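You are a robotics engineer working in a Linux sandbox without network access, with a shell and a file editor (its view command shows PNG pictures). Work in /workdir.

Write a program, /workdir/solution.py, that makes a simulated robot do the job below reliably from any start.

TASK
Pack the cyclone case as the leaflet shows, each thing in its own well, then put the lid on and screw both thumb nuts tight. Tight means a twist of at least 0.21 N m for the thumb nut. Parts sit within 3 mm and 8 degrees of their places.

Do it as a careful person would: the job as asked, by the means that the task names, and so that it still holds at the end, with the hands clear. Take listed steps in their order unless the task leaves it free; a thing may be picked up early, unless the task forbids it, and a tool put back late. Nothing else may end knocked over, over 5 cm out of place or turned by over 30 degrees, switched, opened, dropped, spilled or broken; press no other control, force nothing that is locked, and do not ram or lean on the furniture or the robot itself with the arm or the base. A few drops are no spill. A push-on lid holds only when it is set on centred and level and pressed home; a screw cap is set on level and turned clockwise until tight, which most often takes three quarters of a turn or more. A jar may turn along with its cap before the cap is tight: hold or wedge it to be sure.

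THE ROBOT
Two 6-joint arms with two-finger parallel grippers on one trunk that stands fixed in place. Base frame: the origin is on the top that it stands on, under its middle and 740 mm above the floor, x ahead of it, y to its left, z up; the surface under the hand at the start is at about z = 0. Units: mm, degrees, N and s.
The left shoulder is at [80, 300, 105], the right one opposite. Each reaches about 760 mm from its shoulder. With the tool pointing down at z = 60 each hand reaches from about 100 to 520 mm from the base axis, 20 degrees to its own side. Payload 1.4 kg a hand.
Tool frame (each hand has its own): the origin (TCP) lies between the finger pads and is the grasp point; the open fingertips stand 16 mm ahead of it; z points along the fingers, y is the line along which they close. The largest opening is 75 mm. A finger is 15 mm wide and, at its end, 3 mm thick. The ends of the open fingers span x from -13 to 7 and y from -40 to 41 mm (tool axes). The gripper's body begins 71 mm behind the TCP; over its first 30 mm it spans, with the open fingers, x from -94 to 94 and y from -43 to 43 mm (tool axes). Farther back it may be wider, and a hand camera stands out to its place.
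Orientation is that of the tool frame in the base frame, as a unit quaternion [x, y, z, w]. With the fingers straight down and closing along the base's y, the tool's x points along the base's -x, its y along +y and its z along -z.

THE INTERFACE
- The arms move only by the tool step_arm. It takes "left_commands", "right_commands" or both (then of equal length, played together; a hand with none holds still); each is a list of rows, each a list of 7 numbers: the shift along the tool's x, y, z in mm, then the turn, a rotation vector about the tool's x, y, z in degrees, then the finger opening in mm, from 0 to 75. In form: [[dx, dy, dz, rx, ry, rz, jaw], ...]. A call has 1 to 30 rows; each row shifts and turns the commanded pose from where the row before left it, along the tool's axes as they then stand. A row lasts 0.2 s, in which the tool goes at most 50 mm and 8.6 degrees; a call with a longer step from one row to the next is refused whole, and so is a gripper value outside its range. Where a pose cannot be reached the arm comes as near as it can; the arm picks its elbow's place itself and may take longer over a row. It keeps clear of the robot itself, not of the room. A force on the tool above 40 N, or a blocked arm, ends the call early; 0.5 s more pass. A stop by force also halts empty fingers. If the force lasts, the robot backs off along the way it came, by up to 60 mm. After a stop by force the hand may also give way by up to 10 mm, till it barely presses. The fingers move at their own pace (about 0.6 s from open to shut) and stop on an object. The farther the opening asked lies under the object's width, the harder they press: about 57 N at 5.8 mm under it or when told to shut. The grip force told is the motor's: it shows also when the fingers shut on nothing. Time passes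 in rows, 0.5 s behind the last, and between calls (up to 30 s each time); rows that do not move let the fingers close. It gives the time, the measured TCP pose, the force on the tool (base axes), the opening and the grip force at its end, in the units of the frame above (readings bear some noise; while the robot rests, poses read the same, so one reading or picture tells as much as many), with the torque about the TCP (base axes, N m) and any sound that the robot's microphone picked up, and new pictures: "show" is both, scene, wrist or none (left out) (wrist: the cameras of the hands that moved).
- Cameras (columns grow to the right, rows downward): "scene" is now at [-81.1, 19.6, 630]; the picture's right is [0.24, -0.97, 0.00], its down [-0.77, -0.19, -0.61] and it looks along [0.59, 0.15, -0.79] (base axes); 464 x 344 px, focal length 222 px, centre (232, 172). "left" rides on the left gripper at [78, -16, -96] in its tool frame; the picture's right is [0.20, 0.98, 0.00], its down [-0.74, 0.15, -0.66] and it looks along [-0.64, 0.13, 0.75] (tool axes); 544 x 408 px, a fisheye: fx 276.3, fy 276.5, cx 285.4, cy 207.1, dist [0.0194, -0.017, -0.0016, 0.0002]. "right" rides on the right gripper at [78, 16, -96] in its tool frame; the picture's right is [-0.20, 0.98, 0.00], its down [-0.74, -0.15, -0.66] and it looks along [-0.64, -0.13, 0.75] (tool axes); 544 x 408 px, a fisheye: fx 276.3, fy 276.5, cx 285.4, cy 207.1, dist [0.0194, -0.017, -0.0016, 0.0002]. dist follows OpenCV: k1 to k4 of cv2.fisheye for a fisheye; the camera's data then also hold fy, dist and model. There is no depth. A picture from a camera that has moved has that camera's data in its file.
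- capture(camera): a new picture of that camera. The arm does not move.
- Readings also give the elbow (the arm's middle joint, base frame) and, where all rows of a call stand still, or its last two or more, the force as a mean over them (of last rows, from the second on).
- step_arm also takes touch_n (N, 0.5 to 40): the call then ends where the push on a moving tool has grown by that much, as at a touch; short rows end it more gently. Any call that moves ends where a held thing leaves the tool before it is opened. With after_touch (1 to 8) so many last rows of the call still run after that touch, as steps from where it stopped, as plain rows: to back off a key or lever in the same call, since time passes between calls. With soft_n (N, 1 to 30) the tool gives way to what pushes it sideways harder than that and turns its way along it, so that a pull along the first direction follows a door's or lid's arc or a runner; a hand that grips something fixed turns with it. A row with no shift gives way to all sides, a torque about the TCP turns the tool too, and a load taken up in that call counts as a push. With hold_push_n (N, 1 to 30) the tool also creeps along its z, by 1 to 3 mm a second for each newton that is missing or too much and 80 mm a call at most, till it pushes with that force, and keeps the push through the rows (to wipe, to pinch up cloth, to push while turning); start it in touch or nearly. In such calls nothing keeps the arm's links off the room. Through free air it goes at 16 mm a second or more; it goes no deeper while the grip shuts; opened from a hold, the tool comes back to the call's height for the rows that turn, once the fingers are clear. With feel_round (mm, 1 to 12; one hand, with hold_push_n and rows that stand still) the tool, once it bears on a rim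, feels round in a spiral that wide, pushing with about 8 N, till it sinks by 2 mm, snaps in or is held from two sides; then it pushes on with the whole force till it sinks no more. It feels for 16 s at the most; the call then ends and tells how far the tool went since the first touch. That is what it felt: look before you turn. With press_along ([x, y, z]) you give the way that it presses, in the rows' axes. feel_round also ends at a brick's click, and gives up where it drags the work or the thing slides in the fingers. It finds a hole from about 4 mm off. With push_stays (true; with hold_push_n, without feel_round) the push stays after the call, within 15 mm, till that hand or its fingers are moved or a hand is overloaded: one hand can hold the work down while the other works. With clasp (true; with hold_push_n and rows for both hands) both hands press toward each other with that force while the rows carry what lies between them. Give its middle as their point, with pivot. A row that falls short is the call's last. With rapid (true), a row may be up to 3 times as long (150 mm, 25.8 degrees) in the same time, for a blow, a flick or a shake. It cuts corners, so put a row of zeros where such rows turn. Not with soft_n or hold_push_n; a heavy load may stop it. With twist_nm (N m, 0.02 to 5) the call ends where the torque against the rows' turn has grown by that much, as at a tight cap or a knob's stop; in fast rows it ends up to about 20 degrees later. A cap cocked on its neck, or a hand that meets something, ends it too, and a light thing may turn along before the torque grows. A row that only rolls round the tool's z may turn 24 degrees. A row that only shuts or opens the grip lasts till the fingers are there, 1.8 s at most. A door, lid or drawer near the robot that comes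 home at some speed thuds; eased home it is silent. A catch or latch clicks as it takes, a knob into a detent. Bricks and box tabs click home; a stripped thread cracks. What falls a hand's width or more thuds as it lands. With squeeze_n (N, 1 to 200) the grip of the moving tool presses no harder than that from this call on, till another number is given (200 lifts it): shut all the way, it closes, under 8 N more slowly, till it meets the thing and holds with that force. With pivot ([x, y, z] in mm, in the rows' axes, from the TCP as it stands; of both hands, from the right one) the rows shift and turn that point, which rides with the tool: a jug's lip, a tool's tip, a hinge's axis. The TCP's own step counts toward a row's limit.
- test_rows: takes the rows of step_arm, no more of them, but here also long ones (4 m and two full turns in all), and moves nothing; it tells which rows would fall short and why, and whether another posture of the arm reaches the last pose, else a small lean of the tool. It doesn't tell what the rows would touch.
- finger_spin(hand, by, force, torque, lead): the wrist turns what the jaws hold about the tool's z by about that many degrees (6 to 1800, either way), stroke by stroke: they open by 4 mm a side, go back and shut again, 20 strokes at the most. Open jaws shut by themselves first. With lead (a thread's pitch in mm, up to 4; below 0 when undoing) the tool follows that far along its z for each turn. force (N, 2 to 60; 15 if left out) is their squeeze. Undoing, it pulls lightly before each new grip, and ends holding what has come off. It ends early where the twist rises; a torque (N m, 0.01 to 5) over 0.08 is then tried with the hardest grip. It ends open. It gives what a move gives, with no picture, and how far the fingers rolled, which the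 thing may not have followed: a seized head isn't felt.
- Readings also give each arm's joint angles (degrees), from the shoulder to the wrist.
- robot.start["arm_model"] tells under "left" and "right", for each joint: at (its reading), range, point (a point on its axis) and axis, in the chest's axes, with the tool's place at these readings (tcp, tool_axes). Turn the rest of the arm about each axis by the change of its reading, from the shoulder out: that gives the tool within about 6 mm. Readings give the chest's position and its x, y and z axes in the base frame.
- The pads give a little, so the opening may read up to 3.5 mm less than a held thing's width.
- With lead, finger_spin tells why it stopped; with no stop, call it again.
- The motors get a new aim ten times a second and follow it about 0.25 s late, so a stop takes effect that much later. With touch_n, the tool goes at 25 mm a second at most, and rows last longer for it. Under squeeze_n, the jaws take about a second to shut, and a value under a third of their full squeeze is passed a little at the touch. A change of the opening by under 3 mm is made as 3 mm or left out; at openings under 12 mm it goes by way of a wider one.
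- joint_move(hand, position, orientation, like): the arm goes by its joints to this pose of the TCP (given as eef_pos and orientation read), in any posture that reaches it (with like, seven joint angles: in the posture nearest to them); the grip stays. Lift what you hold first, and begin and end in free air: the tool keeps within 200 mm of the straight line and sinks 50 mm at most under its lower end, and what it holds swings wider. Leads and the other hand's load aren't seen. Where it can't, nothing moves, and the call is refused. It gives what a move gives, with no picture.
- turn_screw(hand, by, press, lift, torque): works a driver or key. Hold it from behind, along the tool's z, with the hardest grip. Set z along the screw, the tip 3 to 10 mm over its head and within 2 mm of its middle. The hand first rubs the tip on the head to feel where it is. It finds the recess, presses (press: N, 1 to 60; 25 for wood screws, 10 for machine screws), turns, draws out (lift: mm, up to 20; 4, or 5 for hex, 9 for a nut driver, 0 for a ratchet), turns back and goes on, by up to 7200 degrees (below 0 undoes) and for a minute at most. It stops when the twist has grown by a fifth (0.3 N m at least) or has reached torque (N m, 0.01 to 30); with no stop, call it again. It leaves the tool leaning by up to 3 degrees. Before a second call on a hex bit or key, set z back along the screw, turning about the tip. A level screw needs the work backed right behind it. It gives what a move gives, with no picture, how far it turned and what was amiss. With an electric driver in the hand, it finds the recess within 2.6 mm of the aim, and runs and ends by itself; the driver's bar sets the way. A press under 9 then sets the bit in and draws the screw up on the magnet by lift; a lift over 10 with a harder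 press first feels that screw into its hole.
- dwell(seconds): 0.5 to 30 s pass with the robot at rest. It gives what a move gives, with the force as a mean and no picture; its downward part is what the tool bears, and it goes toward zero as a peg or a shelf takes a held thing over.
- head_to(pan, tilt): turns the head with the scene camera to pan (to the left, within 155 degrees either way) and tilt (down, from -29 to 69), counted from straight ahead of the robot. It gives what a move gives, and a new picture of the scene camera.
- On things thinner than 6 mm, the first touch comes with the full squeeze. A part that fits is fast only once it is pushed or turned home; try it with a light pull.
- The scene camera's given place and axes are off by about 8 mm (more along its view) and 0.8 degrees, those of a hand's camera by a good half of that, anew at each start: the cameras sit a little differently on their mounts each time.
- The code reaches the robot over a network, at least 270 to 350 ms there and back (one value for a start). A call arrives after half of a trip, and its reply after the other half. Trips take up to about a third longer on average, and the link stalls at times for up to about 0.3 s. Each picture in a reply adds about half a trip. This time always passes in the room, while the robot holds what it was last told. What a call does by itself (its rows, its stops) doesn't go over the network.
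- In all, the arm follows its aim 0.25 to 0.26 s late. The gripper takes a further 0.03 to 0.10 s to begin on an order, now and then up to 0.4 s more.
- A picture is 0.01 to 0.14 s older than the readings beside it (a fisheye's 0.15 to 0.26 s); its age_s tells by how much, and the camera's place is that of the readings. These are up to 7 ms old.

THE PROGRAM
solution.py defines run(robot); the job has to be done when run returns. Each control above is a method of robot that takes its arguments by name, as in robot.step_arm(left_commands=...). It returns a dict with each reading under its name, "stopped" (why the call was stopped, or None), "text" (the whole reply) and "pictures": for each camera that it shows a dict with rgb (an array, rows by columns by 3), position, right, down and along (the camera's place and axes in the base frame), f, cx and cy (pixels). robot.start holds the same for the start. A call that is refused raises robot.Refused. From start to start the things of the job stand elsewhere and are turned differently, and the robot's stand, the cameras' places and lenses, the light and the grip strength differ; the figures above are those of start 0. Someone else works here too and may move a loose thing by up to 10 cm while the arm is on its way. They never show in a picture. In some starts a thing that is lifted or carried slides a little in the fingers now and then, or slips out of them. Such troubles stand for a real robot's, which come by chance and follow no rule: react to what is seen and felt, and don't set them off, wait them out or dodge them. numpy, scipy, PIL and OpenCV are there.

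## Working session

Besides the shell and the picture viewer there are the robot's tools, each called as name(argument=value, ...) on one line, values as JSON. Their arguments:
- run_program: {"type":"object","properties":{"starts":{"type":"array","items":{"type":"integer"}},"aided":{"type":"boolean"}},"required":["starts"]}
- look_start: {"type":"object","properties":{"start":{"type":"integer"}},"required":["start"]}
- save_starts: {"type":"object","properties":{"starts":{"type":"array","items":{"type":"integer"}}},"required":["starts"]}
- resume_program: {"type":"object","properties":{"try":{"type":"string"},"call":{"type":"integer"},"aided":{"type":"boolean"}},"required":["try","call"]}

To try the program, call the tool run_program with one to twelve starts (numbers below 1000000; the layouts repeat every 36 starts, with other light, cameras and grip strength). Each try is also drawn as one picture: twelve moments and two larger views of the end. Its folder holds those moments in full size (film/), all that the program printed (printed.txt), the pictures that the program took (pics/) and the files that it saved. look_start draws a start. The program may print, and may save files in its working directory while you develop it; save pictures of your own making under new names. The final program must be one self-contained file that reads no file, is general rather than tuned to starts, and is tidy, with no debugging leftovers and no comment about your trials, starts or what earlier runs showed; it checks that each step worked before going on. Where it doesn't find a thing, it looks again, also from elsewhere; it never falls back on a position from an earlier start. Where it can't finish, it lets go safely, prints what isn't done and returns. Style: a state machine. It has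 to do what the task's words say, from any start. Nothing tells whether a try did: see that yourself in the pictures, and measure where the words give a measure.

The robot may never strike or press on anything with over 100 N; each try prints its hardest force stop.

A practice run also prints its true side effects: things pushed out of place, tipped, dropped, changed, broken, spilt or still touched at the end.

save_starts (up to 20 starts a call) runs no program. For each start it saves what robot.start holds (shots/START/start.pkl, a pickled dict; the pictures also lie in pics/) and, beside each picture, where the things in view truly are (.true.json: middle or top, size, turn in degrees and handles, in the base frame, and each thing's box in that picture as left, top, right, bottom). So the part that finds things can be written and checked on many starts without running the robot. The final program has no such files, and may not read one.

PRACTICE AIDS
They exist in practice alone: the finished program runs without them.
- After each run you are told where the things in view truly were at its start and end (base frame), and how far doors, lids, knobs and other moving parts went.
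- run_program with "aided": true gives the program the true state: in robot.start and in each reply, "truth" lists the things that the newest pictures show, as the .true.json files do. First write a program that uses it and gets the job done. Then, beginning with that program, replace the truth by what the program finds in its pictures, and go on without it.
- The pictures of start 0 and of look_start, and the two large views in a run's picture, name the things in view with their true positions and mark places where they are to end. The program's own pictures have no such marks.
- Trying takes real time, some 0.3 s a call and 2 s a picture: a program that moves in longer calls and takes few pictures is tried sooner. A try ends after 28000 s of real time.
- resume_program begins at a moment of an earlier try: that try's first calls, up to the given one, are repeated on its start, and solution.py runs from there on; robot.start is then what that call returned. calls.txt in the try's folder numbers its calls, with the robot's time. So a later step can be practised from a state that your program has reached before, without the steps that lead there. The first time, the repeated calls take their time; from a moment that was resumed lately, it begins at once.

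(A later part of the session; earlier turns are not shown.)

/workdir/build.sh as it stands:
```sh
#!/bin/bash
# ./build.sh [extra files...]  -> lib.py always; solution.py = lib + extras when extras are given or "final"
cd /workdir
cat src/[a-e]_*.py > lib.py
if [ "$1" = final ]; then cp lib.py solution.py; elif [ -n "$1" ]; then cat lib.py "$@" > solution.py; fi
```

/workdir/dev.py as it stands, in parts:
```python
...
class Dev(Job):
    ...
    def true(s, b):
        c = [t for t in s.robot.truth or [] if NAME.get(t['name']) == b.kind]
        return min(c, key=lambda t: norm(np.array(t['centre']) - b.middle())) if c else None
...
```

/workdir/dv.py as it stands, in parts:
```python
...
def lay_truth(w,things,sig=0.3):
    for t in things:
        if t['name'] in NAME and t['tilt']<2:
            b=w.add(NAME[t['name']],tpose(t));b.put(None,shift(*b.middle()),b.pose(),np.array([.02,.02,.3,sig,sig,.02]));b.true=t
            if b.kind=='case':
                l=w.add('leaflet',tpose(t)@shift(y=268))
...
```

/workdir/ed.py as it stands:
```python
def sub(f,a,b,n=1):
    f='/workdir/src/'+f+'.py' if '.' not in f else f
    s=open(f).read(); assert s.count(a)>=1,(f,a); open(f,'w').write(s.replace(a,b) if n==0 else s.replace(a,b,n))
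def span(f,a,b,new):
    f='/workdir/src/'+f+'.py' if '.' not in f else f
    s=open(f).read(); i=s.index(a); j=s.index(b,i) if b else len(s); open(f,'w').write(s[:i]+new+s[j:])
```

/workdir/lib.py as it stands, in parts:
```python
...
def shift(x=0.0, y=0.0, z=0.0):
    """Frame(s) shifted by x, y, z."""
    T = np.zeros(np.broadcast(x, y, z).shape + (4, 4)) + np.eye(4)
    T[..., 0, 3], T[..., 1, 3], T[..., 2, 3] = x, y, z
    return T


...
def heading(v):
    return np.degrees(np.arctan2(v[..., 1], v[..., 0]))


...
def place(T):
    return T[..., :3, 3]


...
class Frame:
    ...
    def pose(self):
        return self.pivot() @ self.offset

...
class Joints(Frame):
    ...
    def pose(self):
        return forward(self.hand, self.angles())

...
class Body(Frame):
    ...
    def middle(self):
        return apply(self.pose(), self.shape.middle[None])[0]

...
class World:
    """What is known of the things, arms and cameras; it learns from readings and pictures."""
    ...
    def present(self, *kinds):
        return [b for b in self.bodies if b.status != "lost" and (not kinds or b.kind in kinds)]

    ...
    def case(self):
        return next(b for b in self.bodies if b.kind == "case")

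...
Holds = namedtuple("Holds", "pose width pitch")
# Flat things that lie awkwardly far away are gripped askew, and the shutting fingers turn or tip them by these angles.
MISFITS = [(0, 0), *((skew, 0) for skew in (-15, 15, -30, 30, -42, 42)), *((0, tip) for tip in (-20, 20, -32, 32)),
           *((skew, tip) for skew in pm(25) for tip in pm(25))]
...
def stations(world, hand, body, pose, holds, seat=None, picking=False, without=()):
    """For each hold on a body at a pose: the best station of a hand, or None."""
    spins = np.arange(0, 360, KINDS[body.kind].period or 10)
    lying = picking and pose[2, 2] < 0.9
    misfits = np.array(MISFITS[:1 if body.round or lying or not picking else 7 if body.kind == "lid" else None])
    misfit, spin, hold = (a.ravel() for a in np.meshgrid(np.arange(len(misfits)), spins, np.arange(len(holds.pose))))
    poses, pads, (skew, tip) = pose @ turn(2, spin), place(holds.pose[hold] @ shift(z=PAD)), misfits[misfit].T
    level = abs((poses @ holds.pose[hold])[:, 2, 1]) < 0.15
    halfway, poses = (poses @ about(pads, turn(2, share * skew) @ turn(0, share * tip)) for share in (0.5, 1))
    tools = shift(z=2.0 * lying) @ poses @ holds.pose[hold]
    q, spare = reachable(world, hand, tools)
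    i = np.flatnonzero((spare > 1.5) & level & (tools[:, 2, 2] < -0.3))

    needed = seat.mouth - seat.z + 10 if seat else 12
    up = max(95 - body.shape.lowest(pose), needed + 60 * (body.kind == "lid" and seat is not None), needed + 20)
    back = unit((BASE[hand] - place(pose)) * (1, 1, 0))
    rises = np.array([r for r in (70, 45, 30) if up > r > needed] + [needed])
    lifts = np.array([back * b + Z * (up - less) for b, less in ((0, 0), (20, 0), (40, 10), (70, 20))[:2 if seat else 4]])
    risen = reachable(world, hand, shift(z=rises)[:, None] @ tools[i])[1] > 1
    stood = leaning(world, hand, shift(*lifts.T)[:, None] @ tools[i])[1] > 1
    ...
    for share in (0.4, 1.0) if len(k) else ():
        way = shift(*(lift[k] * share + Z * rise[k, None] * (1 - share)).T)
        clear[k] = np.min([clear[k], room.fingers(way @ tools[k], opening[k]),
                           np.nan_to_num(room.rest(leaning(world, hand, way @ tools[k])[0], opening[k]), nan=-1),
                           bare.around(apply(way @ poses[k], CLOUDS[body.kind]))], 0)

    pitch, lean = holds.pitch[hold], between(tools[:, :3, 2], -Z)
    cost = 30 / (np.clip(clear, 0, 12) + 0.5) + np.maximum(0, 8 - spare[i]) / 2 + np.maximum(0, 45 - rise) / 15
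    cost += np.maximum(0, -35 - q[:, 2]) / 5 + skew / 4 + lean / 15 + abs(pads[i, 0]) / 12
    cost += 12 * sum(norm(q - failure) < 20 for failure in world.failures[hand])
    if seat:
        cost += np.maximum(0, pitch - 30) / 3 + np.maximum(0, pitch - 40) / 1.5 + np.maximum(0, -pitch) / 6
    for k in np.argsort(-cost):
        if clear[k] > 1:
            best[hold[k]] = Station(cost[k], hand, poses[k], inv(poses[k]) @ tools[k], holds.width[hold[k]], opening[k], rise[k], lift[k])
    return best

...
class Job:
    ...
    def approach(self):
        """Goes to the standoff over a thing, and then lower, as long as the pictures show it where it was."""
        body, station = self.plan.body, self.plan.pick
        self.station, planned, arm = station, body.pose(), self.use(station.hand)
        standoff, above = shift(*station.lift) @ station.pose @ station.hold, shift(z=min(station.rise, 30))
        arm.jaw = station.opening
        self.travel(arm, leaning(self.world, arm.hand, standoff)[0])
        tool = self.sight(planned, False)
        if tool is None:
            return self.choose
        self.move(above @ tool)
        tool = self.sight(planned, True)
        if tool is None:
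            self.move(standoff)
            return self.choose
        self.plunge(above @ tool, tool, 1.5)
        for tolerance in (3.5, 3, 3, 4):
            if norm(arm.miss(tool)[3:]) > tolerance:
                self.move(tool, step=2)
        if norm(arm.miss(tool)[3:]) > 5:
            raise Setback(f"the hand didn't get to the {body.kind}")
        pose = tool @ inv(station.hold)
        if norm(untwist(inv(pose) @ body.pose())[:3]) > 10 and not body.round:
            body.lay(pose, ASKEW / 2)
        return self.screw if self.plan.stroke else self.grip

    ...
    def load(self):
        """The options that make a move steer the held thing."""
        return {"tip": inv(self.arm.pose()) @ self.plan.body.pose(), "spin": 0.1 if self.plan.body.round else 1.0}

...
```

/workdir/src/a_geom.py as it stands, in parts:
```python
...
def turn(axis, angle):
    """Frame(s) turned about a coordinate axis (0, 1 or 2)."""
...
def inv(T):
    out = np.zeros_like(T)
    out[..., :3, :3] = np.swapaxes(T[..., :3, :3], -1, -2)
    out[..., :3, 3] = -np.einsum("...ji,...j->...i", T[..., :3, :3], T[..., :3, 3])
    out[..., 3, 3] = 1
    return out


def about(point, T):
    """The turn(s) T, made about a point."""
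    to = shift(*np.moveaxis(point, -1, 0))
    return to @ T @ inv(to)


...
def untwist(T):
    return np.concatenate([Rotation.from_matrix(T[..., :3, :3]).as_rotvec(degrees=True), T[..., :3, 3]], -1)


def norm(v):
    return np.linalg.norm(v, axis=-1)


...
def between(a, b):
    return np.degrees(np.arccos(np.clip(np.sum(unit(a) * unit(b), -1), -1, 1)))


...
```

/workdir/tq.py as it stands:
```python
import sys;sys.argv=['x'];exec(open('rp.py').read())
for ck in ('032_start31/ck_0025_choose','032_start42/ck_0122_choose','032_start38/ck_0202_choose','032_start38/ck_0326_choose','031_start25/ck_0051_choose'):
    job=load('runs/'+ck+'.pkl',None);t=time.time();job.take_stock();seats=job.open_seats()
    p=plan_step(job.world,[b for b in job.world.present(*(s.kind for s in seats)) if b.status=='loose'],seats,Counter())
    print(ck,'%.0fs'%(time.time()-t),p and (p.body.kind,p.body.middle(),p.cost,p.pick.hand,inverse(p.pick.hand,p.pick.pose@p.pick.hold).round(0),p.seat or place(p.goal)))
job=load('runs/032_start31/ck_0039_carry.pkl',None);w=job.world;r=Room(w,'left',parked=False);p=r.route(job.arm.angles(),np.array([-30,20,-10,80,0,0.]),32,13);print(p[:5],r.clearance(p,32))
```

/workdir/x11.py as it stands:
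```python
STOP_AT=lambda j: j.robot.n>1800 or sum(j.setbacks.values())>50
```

```bash
cd /workdir; cat > t.py <<'E'
from dv import *
import sys,collections
n='3'
s=pickle.load(open(f'shots/{n}/start.pkl','rb'));w=World(s);t0=time.time();w.floor=0
th={(t['name'],tuple(t['centre'])):t for c in('scene','left','right') for t in json.load(open(f'shots/{n}/pics/000_{c}.true.json'))['things']}
lay_truth(w,th.values());C=w.case.pose();rng=np.random.default_rng(int(n))
for b in w.present(): print(b.kind,b.middle().round(),round(heading(b.pose()[:3,0])))
print(place(C@shift(-380,-110)))
E
python t.py; grep -h "tube" runs/025_start3/log.txt | head -5 | cut -c1-200; grep -h "lid" runs/025_start3/log.txt | head -3 | cut -c1-200
```

```text
case [350. -80.  51.] -90
leaflet [599. -80. 132.] -90
battery [ 399. -269.   29.] 40
battery [ 454. -367.   29.] -36
battery [ 325. -250.   29.] -90
battery [ 197. -161.   29.] -100
tube [410. 241.  33.] 175
flask [355.  93.  32.] 6
radio [ 232. -305.   32.] 2
torch [ 235. -259.   14.] 0
tin [443. 139.  30.] -52
tin [ 501. -455.   30.] -169
candle [210.  -3.  28.] -111
candle [284.  94.  28.] -86
candle [217.  58.  28.] -99
matchbox [ 325. -330.   27.] -105
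bandage [ 485. -250.   26.] -178
[240. 300.   0.]
[23 60]    look  +candle[217 -0 28] +tube[418 243 33] +candle[291 95 28]
[161 373] choose > approach tube left cost 13 lean 35 open 46 at [419 241 33] -> (63, 71) cpu 1
[164 386]    look tube loose fit 2.0 48/56 err [-0.8 -0.3 -0.7] tilt 0/0
[166 389]    look tube loose fit 3.1 49/57 err [-0.8 -0.2 -0.7] tilt 0/0
[170 395]    look tube held fit 2.1 36/79 err [-1.0 -0.3 -0.2] tilt 0/0
[5 13]    look  +matchbox[338 -325 27] +battery[338 -245 29] +bandage[498 -246 26] +torch[248 -255 14] +lid[271 296 42] +flask[366 98 32] +battery[412 -264 29] +candle[229 61 28]
[489 1031] choose > approach lid left cost 9 lean 25 open 35 at [269 292 42] -> (0, 0) cpu 0
[493 1048]    look lid loose fit 1.8 204/221 
```

```bash
cd /workdir; for d in runs/025_start* runs/029_start* runs/031_start* runs/032_start*; do n=$(grep -cE "left the tool|slipped out" $d/log.txt); if [ $n -gt 0 ]; then echo "== $d $(tail -2 $d/printed.txt | tr '\n' ' ' | cut -c1-120)"; grep -E -A8 "left the tool|slipped out" $d/log.txt | grep -E "SETBACK|\+[a-z]+\[|choose > appr" | cut -c1-170; fi; done
```

```text
== runs/025_start6 The case is packed and closed. packed 18 tight dict_values([np.int64(2280), np.int64(2240)]) setbacks 7 calls 721 
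[72 183] SETBACK lift Setback('stopped in row 4 (left hand): the held thing left the tool; the commanded pose is now the measured one')
[75 187]    look battery loose fit 1.8 69/90 err [0.5 -0.7 -1.3] tilt 0/0 +battery[158 -140 29]
[78 198] choose > approach battery left cost 8 lean 20 open 55 at [435 -42 30] -> (-112, 71) cpu 2
== runs/025_start9 Not done: battery, flask, tube, torch, radio, tin, tin, candle, candle, candle, bandage, matchbox, lid, nut, nut packed 
[88 200] SETBACK lift Setback('stopped in row 4 (right hand): the held thing left the tool; the commanded pose is now the measured one')
[91 204]    look battery loose fit 1.1 52/66 err [-1.0 -1.9 -0.3] tilt 90/90 +battery[303 -254 16]
[93 209] choose > approach battery left cost 10 lean 25 open 47 at [337 -147 29] -> (-112, 71) cpu 1
[138 312] SETBACK lift Setback('stopped in row 4 (left hand): the held thing left the tool; the commanded pose is now the measured one')
[141 315]    look battery loose fit 0.9 48/65 err [-1.1 -0.7 -0.3] tilt 90/90 +battery[126 -148 16]
== runs/029_start12 The case is packed and closed. packed 18 tight dict_values([np.int64(2280), np.int64(2240)]) setbacks 2 calls 696 
[457 932] SETBACK lift Setback('stopped in row 4 (left hand): the held thing left the tool; the commanded pose is now the measured one')
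[460 936]    look lid loose fit 2.0 210/239  +lid[280 399 42]
[462 942] choose > approach lid left cost 12 lean 5 open 35 at [280 399 42] -> (0, 0) cpu 0
== runs/029_start16 The case is packed and closed. packed 18 tight dict_values([np.int64(2280), np.int64(2250)]) setbacks 7 calls 1082 
[436 899] SETBACK lift Setback('stopped in row 4 (left hand): the held thing left the tool; the commanded pose is now the measured one')
[439 902]    look tin loose fit 1.4 121/146 err [0.3 0.3 0.0] tilt 90/90 +tin[248 -39 12]
[441 906] choose > approach tin left cost 14 lean 28 open 65 at [617 225 30] -> (56.0, -25) cpu 1
== runs/031_start28 The case is packed and closed. packed 18 tight dict_values([np.int64(2280), np.int64(2240)]) setbacks 4 calls 774 
[171 380] SETBACK lift Setback('stopped in row 4 (right hand): the held thing left the tool; the commanded pose is now the measured one')
[174 384]    look flask loose fit 1.4 38/58 err [0.9 -0.5 -0.2] tilt 90/90 +flask[141 -87 14]
[177 395] choose > approach flask left cost 55 lean 0 open 50 at [141 -87 14] -> table[92 -84 14] cpu 1
== runs/031_start33 The case is packed and closed. packed 18 tight dict_values([np.int64(2280), np.int64(2340)]) setbacks 2 calls 761 
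[178 406] SETBACK lift Setback('stopped in row 4 (left hand): the held thing left the tool; the commanded pose is now the measured one')
[181 409]    look radio loose fit 2.6 76/122 err [-0.2 -0.1 1.1] tilt 0/0 +radio[143 62 32]
[183 414] choose > approach radio left cost 12 lean 0 open 50 at [143 62 32] -> (-58, 21) cpu 3
[278 612] SETBACK lift Setback('stopped in row 5 (left hand): the held thing left the tool; the commanded pose is now the measured one')
[281 615]    look tin loose fit 1.1 99/108 err [0.9 1.8 0.1] tilt 90/90 +tin[628 207 12]
[283 622] choose > approach tin left cost 84 lean 30 open 74 at [628 207 12] -> table[135 -126 51] cpu 1
== runs/032_start38 Not done: flask, torch, radio, tin, tin, candle, candle, candle, bandage, matchbox, lid, nut, nut packed 5 tight dict_va
[112 268] SETBACK lift Setback('stopped in row 4 (right hand): the held thing left the tool; the commanded pose is now the measured one')
[115 271]    look battery loose fit 2.0 59/71 err [-0.2 1.0 -1.7] tilt 0/0 +battery[227 -297 29]
[118 281] choose > approach battery right cost 25 lean 40 open 55 at [227 -297 30] -> (-112, 71) cpu 0
[197 447] SETBACK lift Setback('stopped in row 4 (right hand): the held thing left the tool; the commanded pose is now the measured one')
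[200 451]    look flask loose fit 1.5 46/67 err [0.5 0.3 0.0] tilt 90/90 +flask[86 -51 14]
[202 455] choose > approach flask right cost 67 lean 0 open 36 at [86 -51 14] -> table[108 -84 14] cpu 1
== runs/032_start42 Not done: battery, flask, tube, torch, radio, tin, tin, candle, candle, candle, bandage, matchbox, lid, nut, nut packed 
[117 275] SETBACK lift Setback('stopped in row 5 (left hand): the held thing left the tool; the commanded pose is now the measured one')
[120 279]    look battery loose fit 1.9 38/43 err [1.0 0.5 -0.9] tilt 90/90 +battery[117 -270 16]
== runs/032_start44 The case is packed and closed. packed 18 tight dict_values([np.int64(2280), np.int64(2240)]) setbacks 5 calls 899 
[214 455] SETBACK lift Setback('stopped in row 4 (left hand): the held thing left the tool; the commanded pose is now the measured one')
[217 458]    look radio loose fit 2.0 55/74 err [-1.3 -0.5 -0.4] tilt 90/90 +radio[173 59 14]
[219 464] choose > approach torch left cost 7 lean 0 open 47 at [232 174 14] -> (56, 21) cpu 2
[270 589] SETBACK carry Setback('stopped in row 5 (right hand): the held thing left the tool; the commanded pose is now the measured one')
[275 597]    look  +radio[-9 -132 13]
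== runs/032_start53 The case is packed and closed. packed 18 tight dict_values([np.int64(2280), np.int64(2250)]) setbacks 5 calls 722 
[102 255] SETBACK lift Setback('stopped in row 4 (left hand): the held thing left the tool; the commanded pose is now the measured one')
[105 259]    look battery loose fit 2.5 35/40 err [1.0 1.3 -0.6] tilt 90/90 +battery[230 -143 16]
[108 270] choose > approach battery right cost 57 lean 0 open 55 at [229 -143 16] -> table[225 -175 16] cpu 0
[132 321] SETBACK lift Setback('stopped in row 4 (right hand): the held thing left the tool; the commanded pose is now the measured one')
[135 325]    look battery loose fit 1.6 50/64 err [0.3 -1.1 -0.7] tilt 90/90 +battery[248 -222 16]
[137 328] choose > approach battery right cost 37 lean 30 open 55 at [248 -222 16] -> table[240 -200 0] cpu 1
[280 621] SETBACK fit Setback('stopped in row 4 (left hand): the held thing left the tool; the commanded pose is now the measured one')
[284 626]    look torch loose fit 2.7 53/61 err [0.8 0.4 0.6] tilt 8/8 +torch[391 70 49]
[286 630] choose > approach torch left cost 14 lean 1 open 47 at [390 69 54] -> (56, 21) cpu 2
```

```bash
cd /workdir; python - <<'E'
from ed import *
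sub('d_plan','''    misfits = np.array(MISFITS[:1 if body.round or lying or not picking else 7 if body.kind == "lid" else None])
''','''    misfits = np.array(MISFITS[:7 if lying or picking and body.kind == "lid" else 1 if body.round or not picking else None])
''')
sub('d_plan','''    halfway, poses = (poses @ about(pads, turn(2, share * skew) @ turn(0, share * tip)) for share in (0.5, 1))
''','''    misfit, spin, hold, poses, pads, skew, tip = (a[level] for a in (misfit, spin, hold, poses, pads, skew, tip))
    halfway, poses = (about(place(poses @ shift(*pads.T)), turn(2, share * skew)) @ poses @ about(pads, turn(0, share * tip))
                      for share in (0.5, 1))
''')
sub('d_plan','''    misfit, spin, hold, poses, pads, skew, tip = (a[level] for a in (misfit, spin, hold, poses, pads, skew, tip))
''','''    hold, poses, pads, skew, tip = (a[level] for a in (hold, poses, pads, skew, tip))
''')
sub('d_plan','(spare > 1.5) & level & (tools','(spare > 1.5) & (tools')
sub('d_plan','# Flat things that lie awkwardly far away are gripped askew','# Flat or fallen things that lie awkwardly are gripped askew')
sub('e_job','''        if norm(untwist(inv(pose) @ body.pose())[:3]) > 10 and not body.round:
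''','''        if between(pose[:3, :3].T, body.pose()[:3, :3].T)[2 * body.round:].max() > 10:
''')
E
cat src/a_geom.py | sed -n 1,100p
```

```text
"""Pack the cyclone case as its leaflet shows, put the lid on and tighten both thumb nuts.

Every thing is modelled by a few painted convex solids.  Each picture is compared with
these models, and one Kalman filter keeps the places of the things together with the
errors of the arms and cameras.  A state machine then picks, carries and fits one thing
after the other, and checks each step by sight and by feel.
Units: mm, degrees, N and s.
"""
from collections import Counter, namedtuple
from copy import copy

import cv2
import numpy as np
from scipy.optimize import lsq_linear
from scipy.spatial import ConvexHull
from scipy.spatial.transform import Rotation

# ---------------------------------------------------------------- frames

X, Y, Z = np.eye(3)
EYE = np.eye(4)
HANDS = ("left", "right")


def turn(axis, angle):
    """Frame(s) turned about a coordinate axis (0, 1 or 2)."""
    a = np.radians(angle)
    i, j = (axis + 1) % 3, (axis + 2) % 3
    T = np.zeros(np.shape(a) + (4, 4))
    T[..., axis, axis] = T[..., 3, 3] = 1
    T[..., i, i] = T[..., j, j] = np.cos(a)
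    T[..., j, i] = np.sin(a)
    T[..., i, j] = -np.sin(a)
    return T


def shift(x=0.0, y=0.0, z=0.0):
    """Frame(s) shifted by x, y, z."""
    T = np.zeros(np.broadcast(x, y, z).shape + (4, 4)) + np.eye(4)
    T[..., 0, 3], T[..., 1, 3], T[..., 2, 3] = x, y, z
    return T


def inv(T):
    out = np.zeros_like(T)
    out[..., :3, :3] = np.swapaxes(T[..., :3, :3], -1, -2)
    out[..., :3, 3] = -np.einsum("...ji,...j->...i", T[..., :3, :3], T[..., :3, 3])
    out[..., 3, 3] = 1
    return out


def about(point, T):
    """The turn(s) T, made about a point."""
    to = shift(*np.moveaxis(point, -1, 0))
    return to @ T @ inv(to)


def apply(T, points):
    """Points (n x 3) carried by the frame(s) T."""
    return points @ np.swapaxes(T[..., :3, :3], -1, -2) + T[..., None, :3, 3]


def twist(v):
    """Frame(s) from a rotation vector and a shift."""
    v = np.asarray(v, float)
    T = shift(v[..., 3], v[..., 4], v[..., 5])
    T[..., :3, :3] = Rotation.from_rotvec(v[..., :3], degrees=True).as_matrix()
    return T


def untwist(T):
    return np.concatenate([Rotation.from_matrix(T[..., :3, :3]).as_rotvec(degrees=True), T[..., :3, 3]], -1)


def norm(v):
    return np.linalg.norm(v, axis=-1)


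def unit(v):
    return v / (norm(v)[..., None] + 1e-12)


def wrap(angle, period=360.0):
    return (angle + period / 2) % period - period / 2


def heading(v):
    return np.degrees(np.arctan2(v[..., 1], v[..., 0]))


def between(a, b):
    return np.degrees(np.arccos(np.clip(np.sum(unit(a) * unit(b), -1), -1, 1)))


def place(T):
    return T[..., :3, 3]


# ---------------------------------------------------------------- arm kinematics
# Joints: yaw, shoulder, elbow, wrist pitch, wrist yaw, roll; all zero with the forearm level.
```

```bash
cd /workdir; ./build.sh spy.py dev.py x11.py; timeout 570 python tfall.py 0 80 > v/tfall2.txt 2>&1;  grep -c "" v/tfall2.txt; grep -E "FAIL|LOOP|Error" v/tfall2.txt | cut -c1-200; paste -d'\n' v/tfall.txt v/tfall2.txt | head -50 | cut -c1-150; cat v/tplan.txt | cut -c1-150
```

```text
80
3 5 1s battery at [ 135. -275.   16.] gap 2 up [-1.  0.  0.]: FAIL
14 130 0s candle at [736. 143.  15.] gap 23 up [-1.  0.  0.]: FAIL
15 8 0s candle at [752. 305.  15.] gap 30 up [-1.  0.  0.]: FAIL
23 10 1s candle at [521.  73.  15.] gap 0 up [-1.  0.  0.]: FAIL
37 130 0s candle at [833. 182.  15.] gap 30 up [-1.  0.  0.]: FAIL
0 58 0s tin at [680. 222.  12.] gap 30 up [ 0. -1.  0.]: FAIL
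0 58 5s tin at [680. 222.  12.] gap 30 up [ 0. -1.  0.]: tinL30/106_ tinL45/59_ tinL60/16
1 25 5s tin at [618. 191.  51.] gap 9 up [-1.  0.  0.]: tinL45/64_ tinL40/26* tinL0/5
1 25 7s tin at [618. 191.  51.] gap 9 up [-1.  0.  0.]: tinL45/64_ tinL40/26* tinL0/5
2 5 5s battery at [ 88. -71.  16.] gap 6 up [-1.  0.  0.]: batR0/104_ batR0/78_ batR21/51
2 5 7s battery at [ 88. -71.  16.] gap 6 up [-1.  0.  0.]: batR0/104_ batR0/78_ batL50/29
3 5 0s battery at [ 135. -275.   16.] gap 2 up [-1.  0.  0.]: FAIL
3 5 1s battery at [ 135. -275.   16.] gap 2 up [-1.  0.  0.]: FAIL
4 33 3s matchbox at [381. -70.  18.] gap 11 up [-1.  0.  0.]: matR15/49_ matL40/21* matL0/5
4 33 4s matchbox at [381. -70.  18.] gap 11 up [-1.  0.  0.]: matR15/49_ matL40/21* matL0/5
5 31 2s candle at [450. -43.  15.] gap 0 up [-1.  0.  0.]: canR15/60_ canL30/28* canL0/4
5 31 3s candle at [450. -43.  15.] gap 0 up [-1.  0.  0.]: canL20/57_ canL40/22* canL0/4
6 24 2s tin at [236.  -8.  12.] gap 30 up [0. 1. 0.]: tinR30/58_ tinL55/15
6 24 3s tin at [236.  -8.  12.] gap 30 up [0. 1. 0.]: tinR30/58_ tinL55/15
7 8 3s tin at [268. -17.  51.] gap 23 up [-1.  0.  0.]: tinL40/32* tinL0/5
7 8 3s tin at [268. -17.  51.] gap 23 up [-1.  0.  0.]: tinL60/22
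8 33 4s flask at [531. 296.  14.] gap 1 up [-1.  0.  0.]: tinL35/19* flaL0/85_ flaR0/47_ flaR30/23* flaR0/5
8 33 3s flask at [531. 296.  14.] gap 1 up [-1.  0.  0.]: flaL30/68_ flaR40/24* flaL0/5
9 22 0s bandage at [212.  31.  18.] gap 30 up [-1.  0.  0.]: banR50/18
9 22 1s bandage at [212.  31.  18.] gap 30 up [-1.  0.  0.]: banR50/18
10 35 3s matchbox at [528.  47.  18.] gap 15 up [-1.  0.  0.]: matR30/60_ matL40/21* matL0/5
10 35 4s matchbox at [528.  47.  18.] gap 15 up [-1.  0.  0.]: matR30/60_ matL40/21* matL0/5
11 13 2s battery at [268.  -5.  16.] gap 14 up [-1.  0.  0.]: batL20/64_ batR28/31* batL20/8
11 13 3s battery at [268.  -5.  16.] gap 14 up [-1.  0.  0.]: batL20/64_ batR28/31* batL20/8
12 3 2s battery at [ 436. -252.   16.] gap 0 up [-1.  0.  0.]: batR30/85_ batR20/47_ batR50/18
12 3 3s battery at [ 436. -252.   16.] gap 0 up [-1.  0.  0.]: batR30/85_ batR20/47_ batR50/18
13 7 1s bandage at [356. -67.  18.] gap 1 up [-1.  0.  0.]: banR30/40
13 7 1s bandage at [356. -67.  18.] gap 1 up [-1.  0.  0.]: banR30/40
14 130 0s candle at [736. 143.  15.] gap 23 up [-1.  0.  0.]: FAIL
14 130 0s candle at [736. 143.  15.] gap 23 up [-1.  0.  0.]: FAIL
15 8 0s candle at [752. 305.  15.] gap 30 up [-1.  0.  0.]: FAIL
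15 8 0s candle at [752. 305.  15.] gap 30 up [-1.  0.  0.]: FAIL
16 27 2s tin at [245. -11.  12.] gap 29 up [ 0. -1.  0.]: tinL30/55_ tinR50/16
16 27 3s tin at [245. -11.  12.] gap 29 up [ 0. -1.  0.]: tinL30/55_ tinR50/16
17 34 1s candle at [433. 313.  15.] gap 1 up [-1.  0.  0.]: canL0/14* canL50/19
17 34 2s candle at [433. 313.  15.] gap 1 up [-1.  0.  0.]: canL20/60_ canL50/19
18 7 3s tube at [690. 244.  12.] gap 0 up [-1.  0.  0.]: tubL50/96_ tubR0/61_ tubL50/33
18 7 2s tube at [690. 244.  12.] gap 0 up [-1.  0.  0.]: tubL50/96_ tubL50/28
19 29 3s tube at [473. 289.  12.] gap 1 up [-1.  0.  0.]: tubL0/51_ tubR36/23* tubL0/4
19 29 4s tube at [473. 289.  12.] gap 1 up [-1.  0.  0.]: tubL0/51_ tubR36/23* tubL0/4
20 7 2s battery at [ 200. -224.   16.] gap 30 up [-1.  0.  0.]: batR0/67_ batR50/39* batL20/8
20 7 3s battery at [ 200. -224.   16.] gap 30 up [-1.  0.  0.]: batR0/67_ batR33/37* batL20/8
21 19 2s candle at [631. 169.  15.] gap 25 up [-1.  0.  0.]: canL50/49_ canL50/19
21 19 2s candle at [631. 169.  15.] gap 25 up [-1.  0.  0.]: canL50/49_ canL50/19
22 35 1s tube at [301. 207.  12.] gap 0 up [-1.  0.  0.]: tubL50/23
22 35 1s tube at [301. 207.  12.] gap 0 up [-1.  0.  0.]: tubL50/23
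23 10 0s candle at [521.  73.  15.] gap 0 up [-1.  0.  0.]: FAIL
23 10 1s candle at [521.  73.  15.] gap 0 up [-1.  0.  0.]: FAIL
24 21 3s flask at [349. 383.  14.] gap 0 up [-1.  0.  0.]: flaL0/51_ flaR26/22* flaL0/5
24 21 3s flask at [349. 383.  14.] gap 0 up [-1.  0.  0.]: flaL0/51_ flaR26/22* flaL0/5
0 35s canL45/24 lidL40/30*
2 31s flaL45/22 lidL20/22*
3 33s FAIL:tube[410. 241.] radR0/17*
4 29s 
5 37s batR0/17*
6 34s tubL62/24* flaL64/27* lidL40/23*
7 33s tinL54/39* lidL50/29*
8 33s canL57/23* lidL40/22*
9 31s flaL54/24* radR0/18* lidL10/19*
10 37s flaL54/24*
11 29s 
12 34s canL60/26* lidL40/23*
13 32s canL54/23*
14 40s tubL60/23*
15 32s tubL50/22* lidL40/27
16 33s canL57/23* lidL50/24*
17 34s tinL46/26
```

```bash
cd /workdir; python - <<'E'
from ed import *
sub('d_plan','+ skew / 4 + lean / 15','+ skew * (0.7 if lying else 0.25) + lean / 15')
E
./build.sh spy.py dev.py x11.py; grep -h SETBACK runs/031_start*/log.txt runs/032_start*/log.txt | sed 's/^\[[0-9 ]*\] //' | sed 's/row [0-9]*/row N/' | cut -c1-130 | sort | uniq -c | sort -rn | head -30; for d in runs/031_start* runs/032_start*; do echo "$d $(tail -1 $d/printed.txt | sed 's/np.int64//g' | cut -c1-120)"; done
```

```text
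     11 SETBACK carry Setback('out of reach')
     11 SETBACK approach Setback("the nut doesn't show clearly")
     10 SETBACK approach Setback("the bandage doesn't show clearly")
      8 SETBACK approach Setback('out of reach')
      7 SETBACK survey Setback('no clear way')
      6 SETBACK choose Setback('no clear way')
      6 SETBACK approach Setback("the hand didn't get to the flask")
      5 SETBACK lift Setback('stopped in row N (left hand): the held thing left the tool; the commanded pose is now the measured one')
      4 SETBACK lift Setback('stopped in row N (right hand): the held thing left the tool; the commanded pose is now the measured one')
      3 SETBACK fit Setback("the radio doesn't go into its seat")
      2 SETBACK sink Setback("the candle doesn't go down")
      2 SETBACK approach Setback("the matchbox doesn't show clearly")
      1 SETBACK set_down Setback('out of reach')
      1 SETBACK lift Setback('out of reach')
      1 SETBACK fit Setback('stopped in row N (left hand): the held thing left the tool; the commanded pose is now the measured one')
      1 SETBACK fit Setback("the matchbox doesn't go into its seat")
      1 SETBACK carry Setback('stopped in row N (right hand): the held thing left the tool; the commanded pose is now the measured one')
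      1 SETBACK approach Setback("the hand didn't get to the battery")
      1 SETBACK approach Setback("the flask doesn't show clearly")
      1 SETBACK approach Setback("the candle doesn't show clearly")
runs/031_start18 packed 18 tight dict_values([(2280), (2240)]) setbacks 4 calls 799
runs/031_start21 packed 18 tight dict_values([(2280), (2280)]) setbacks 2 calls 623
runs/031_start24 packed 18 tight dict_values([(2280), (2340)]) setbacks 0 calls 679
runs/031_start25 packed 18 tight dict_values([(2280), (2210)]) setbacks 7 calls 746
runs/031_start26 packed 18 tight dict_values([(2280), (2240)]) setbacks 3 calls 765
runs/031_start27 packed 18 tight dict_values([(2280), (2250)]) setbacks 0 calls 624
runs/031_start28 packed 18 tight dict_values([(2280), (2240)]) setbacks 4 calls 774
runs/031_start29 packed 18 tight dict_values([(2280), (2280)]) setbacks 2 calls 675
runs/031_start30 packed 18 tight dict_values([(2280), (2280)]) setbacks 3 calls 668
runs/031_start31 packed 0 tight dict_values([]) setbacks 27 calls 60
runs/031_start32 packed 18 tight dict_values([(2470), (2280)]) setbacks 3 calls 714
runs/031_start33 packed 18 tight dict_values([(2280), (2340)]) setbacks 2 calls 761
runs/032_start31 packed 0 tight dict_values([]) setbacks 12 calls 85
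runs/032_start36 packed 18 tight dict_values([(2280), (2340)]) setbacks 1 calls 703
runs/032_start38 packed 5 tight dict_values([]) setbacks 10 calls 355
runs/032_start40 packed 18 tight dict_values([(2280), (2280)]) setbacks 1 calls 675
runs/032_start41 packed 18 tight dict_values([(2280), (2280)]) setbacks 4 calls 861
runs/032_start42 packed 3 tight dict_values([]) setbacks 9 calls 133
runs/032_start43 packed 18 tight dict_values([(2280), (2340)]) setbacks 0 calls 609
runs/032_start44 packed 18 tight dict_values([(2280), (2240)]) setbacks 5 calls 899
runs/032_start45 packed 18 tight dict_values([(2280), (2280)]) setbacks 0 calls 647
runs/032_start51 packed 18 tight dict_values([(2280), (2250)]) setbacks 1 calls 730
runs/032_start53 packed 18 tight dict_values([(2280), (2250)]) setbacks 5 calls 722
runs/032_start61 packed 18 tight dict_values([(2280), (2210)]) setbacks 3 calls 821
```

```bash
cd /workdir; pkill -f tplan.py; cat v/tplan.txt | tail -4 | cut -c1-150; python tq.py 2>&1 | tail -5 | cut -c1-200
```

```text
15 32s tubL50/22* lidL40/27
16 33s canL57/23* lidL50/24*
17 34s tinL46/26
18 35s tubL62/26* canL54/23* lidL35/21*
[[-80.2   45.86 -50.76  92.39  -0.63 -88.2 ]
 [-77.7   43.87 -48.93  91.77  -0.6  -83.81]
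 [-75.2   41.89 -47.1   91.15  -0.57 -79.42]
 [-72.68  39.89 -45.26  90.53  -0.54 -75.  ]
 [-70.16  37.89 -43.41  89.91  -0.51 -70.56]] [-12.86   5.48  13.51  21.55  22.    22.    22.    22.    22.    22.    22.    22.    22.    22.    22.    22.    22.    22.    22.    22.    22.    22.  
```

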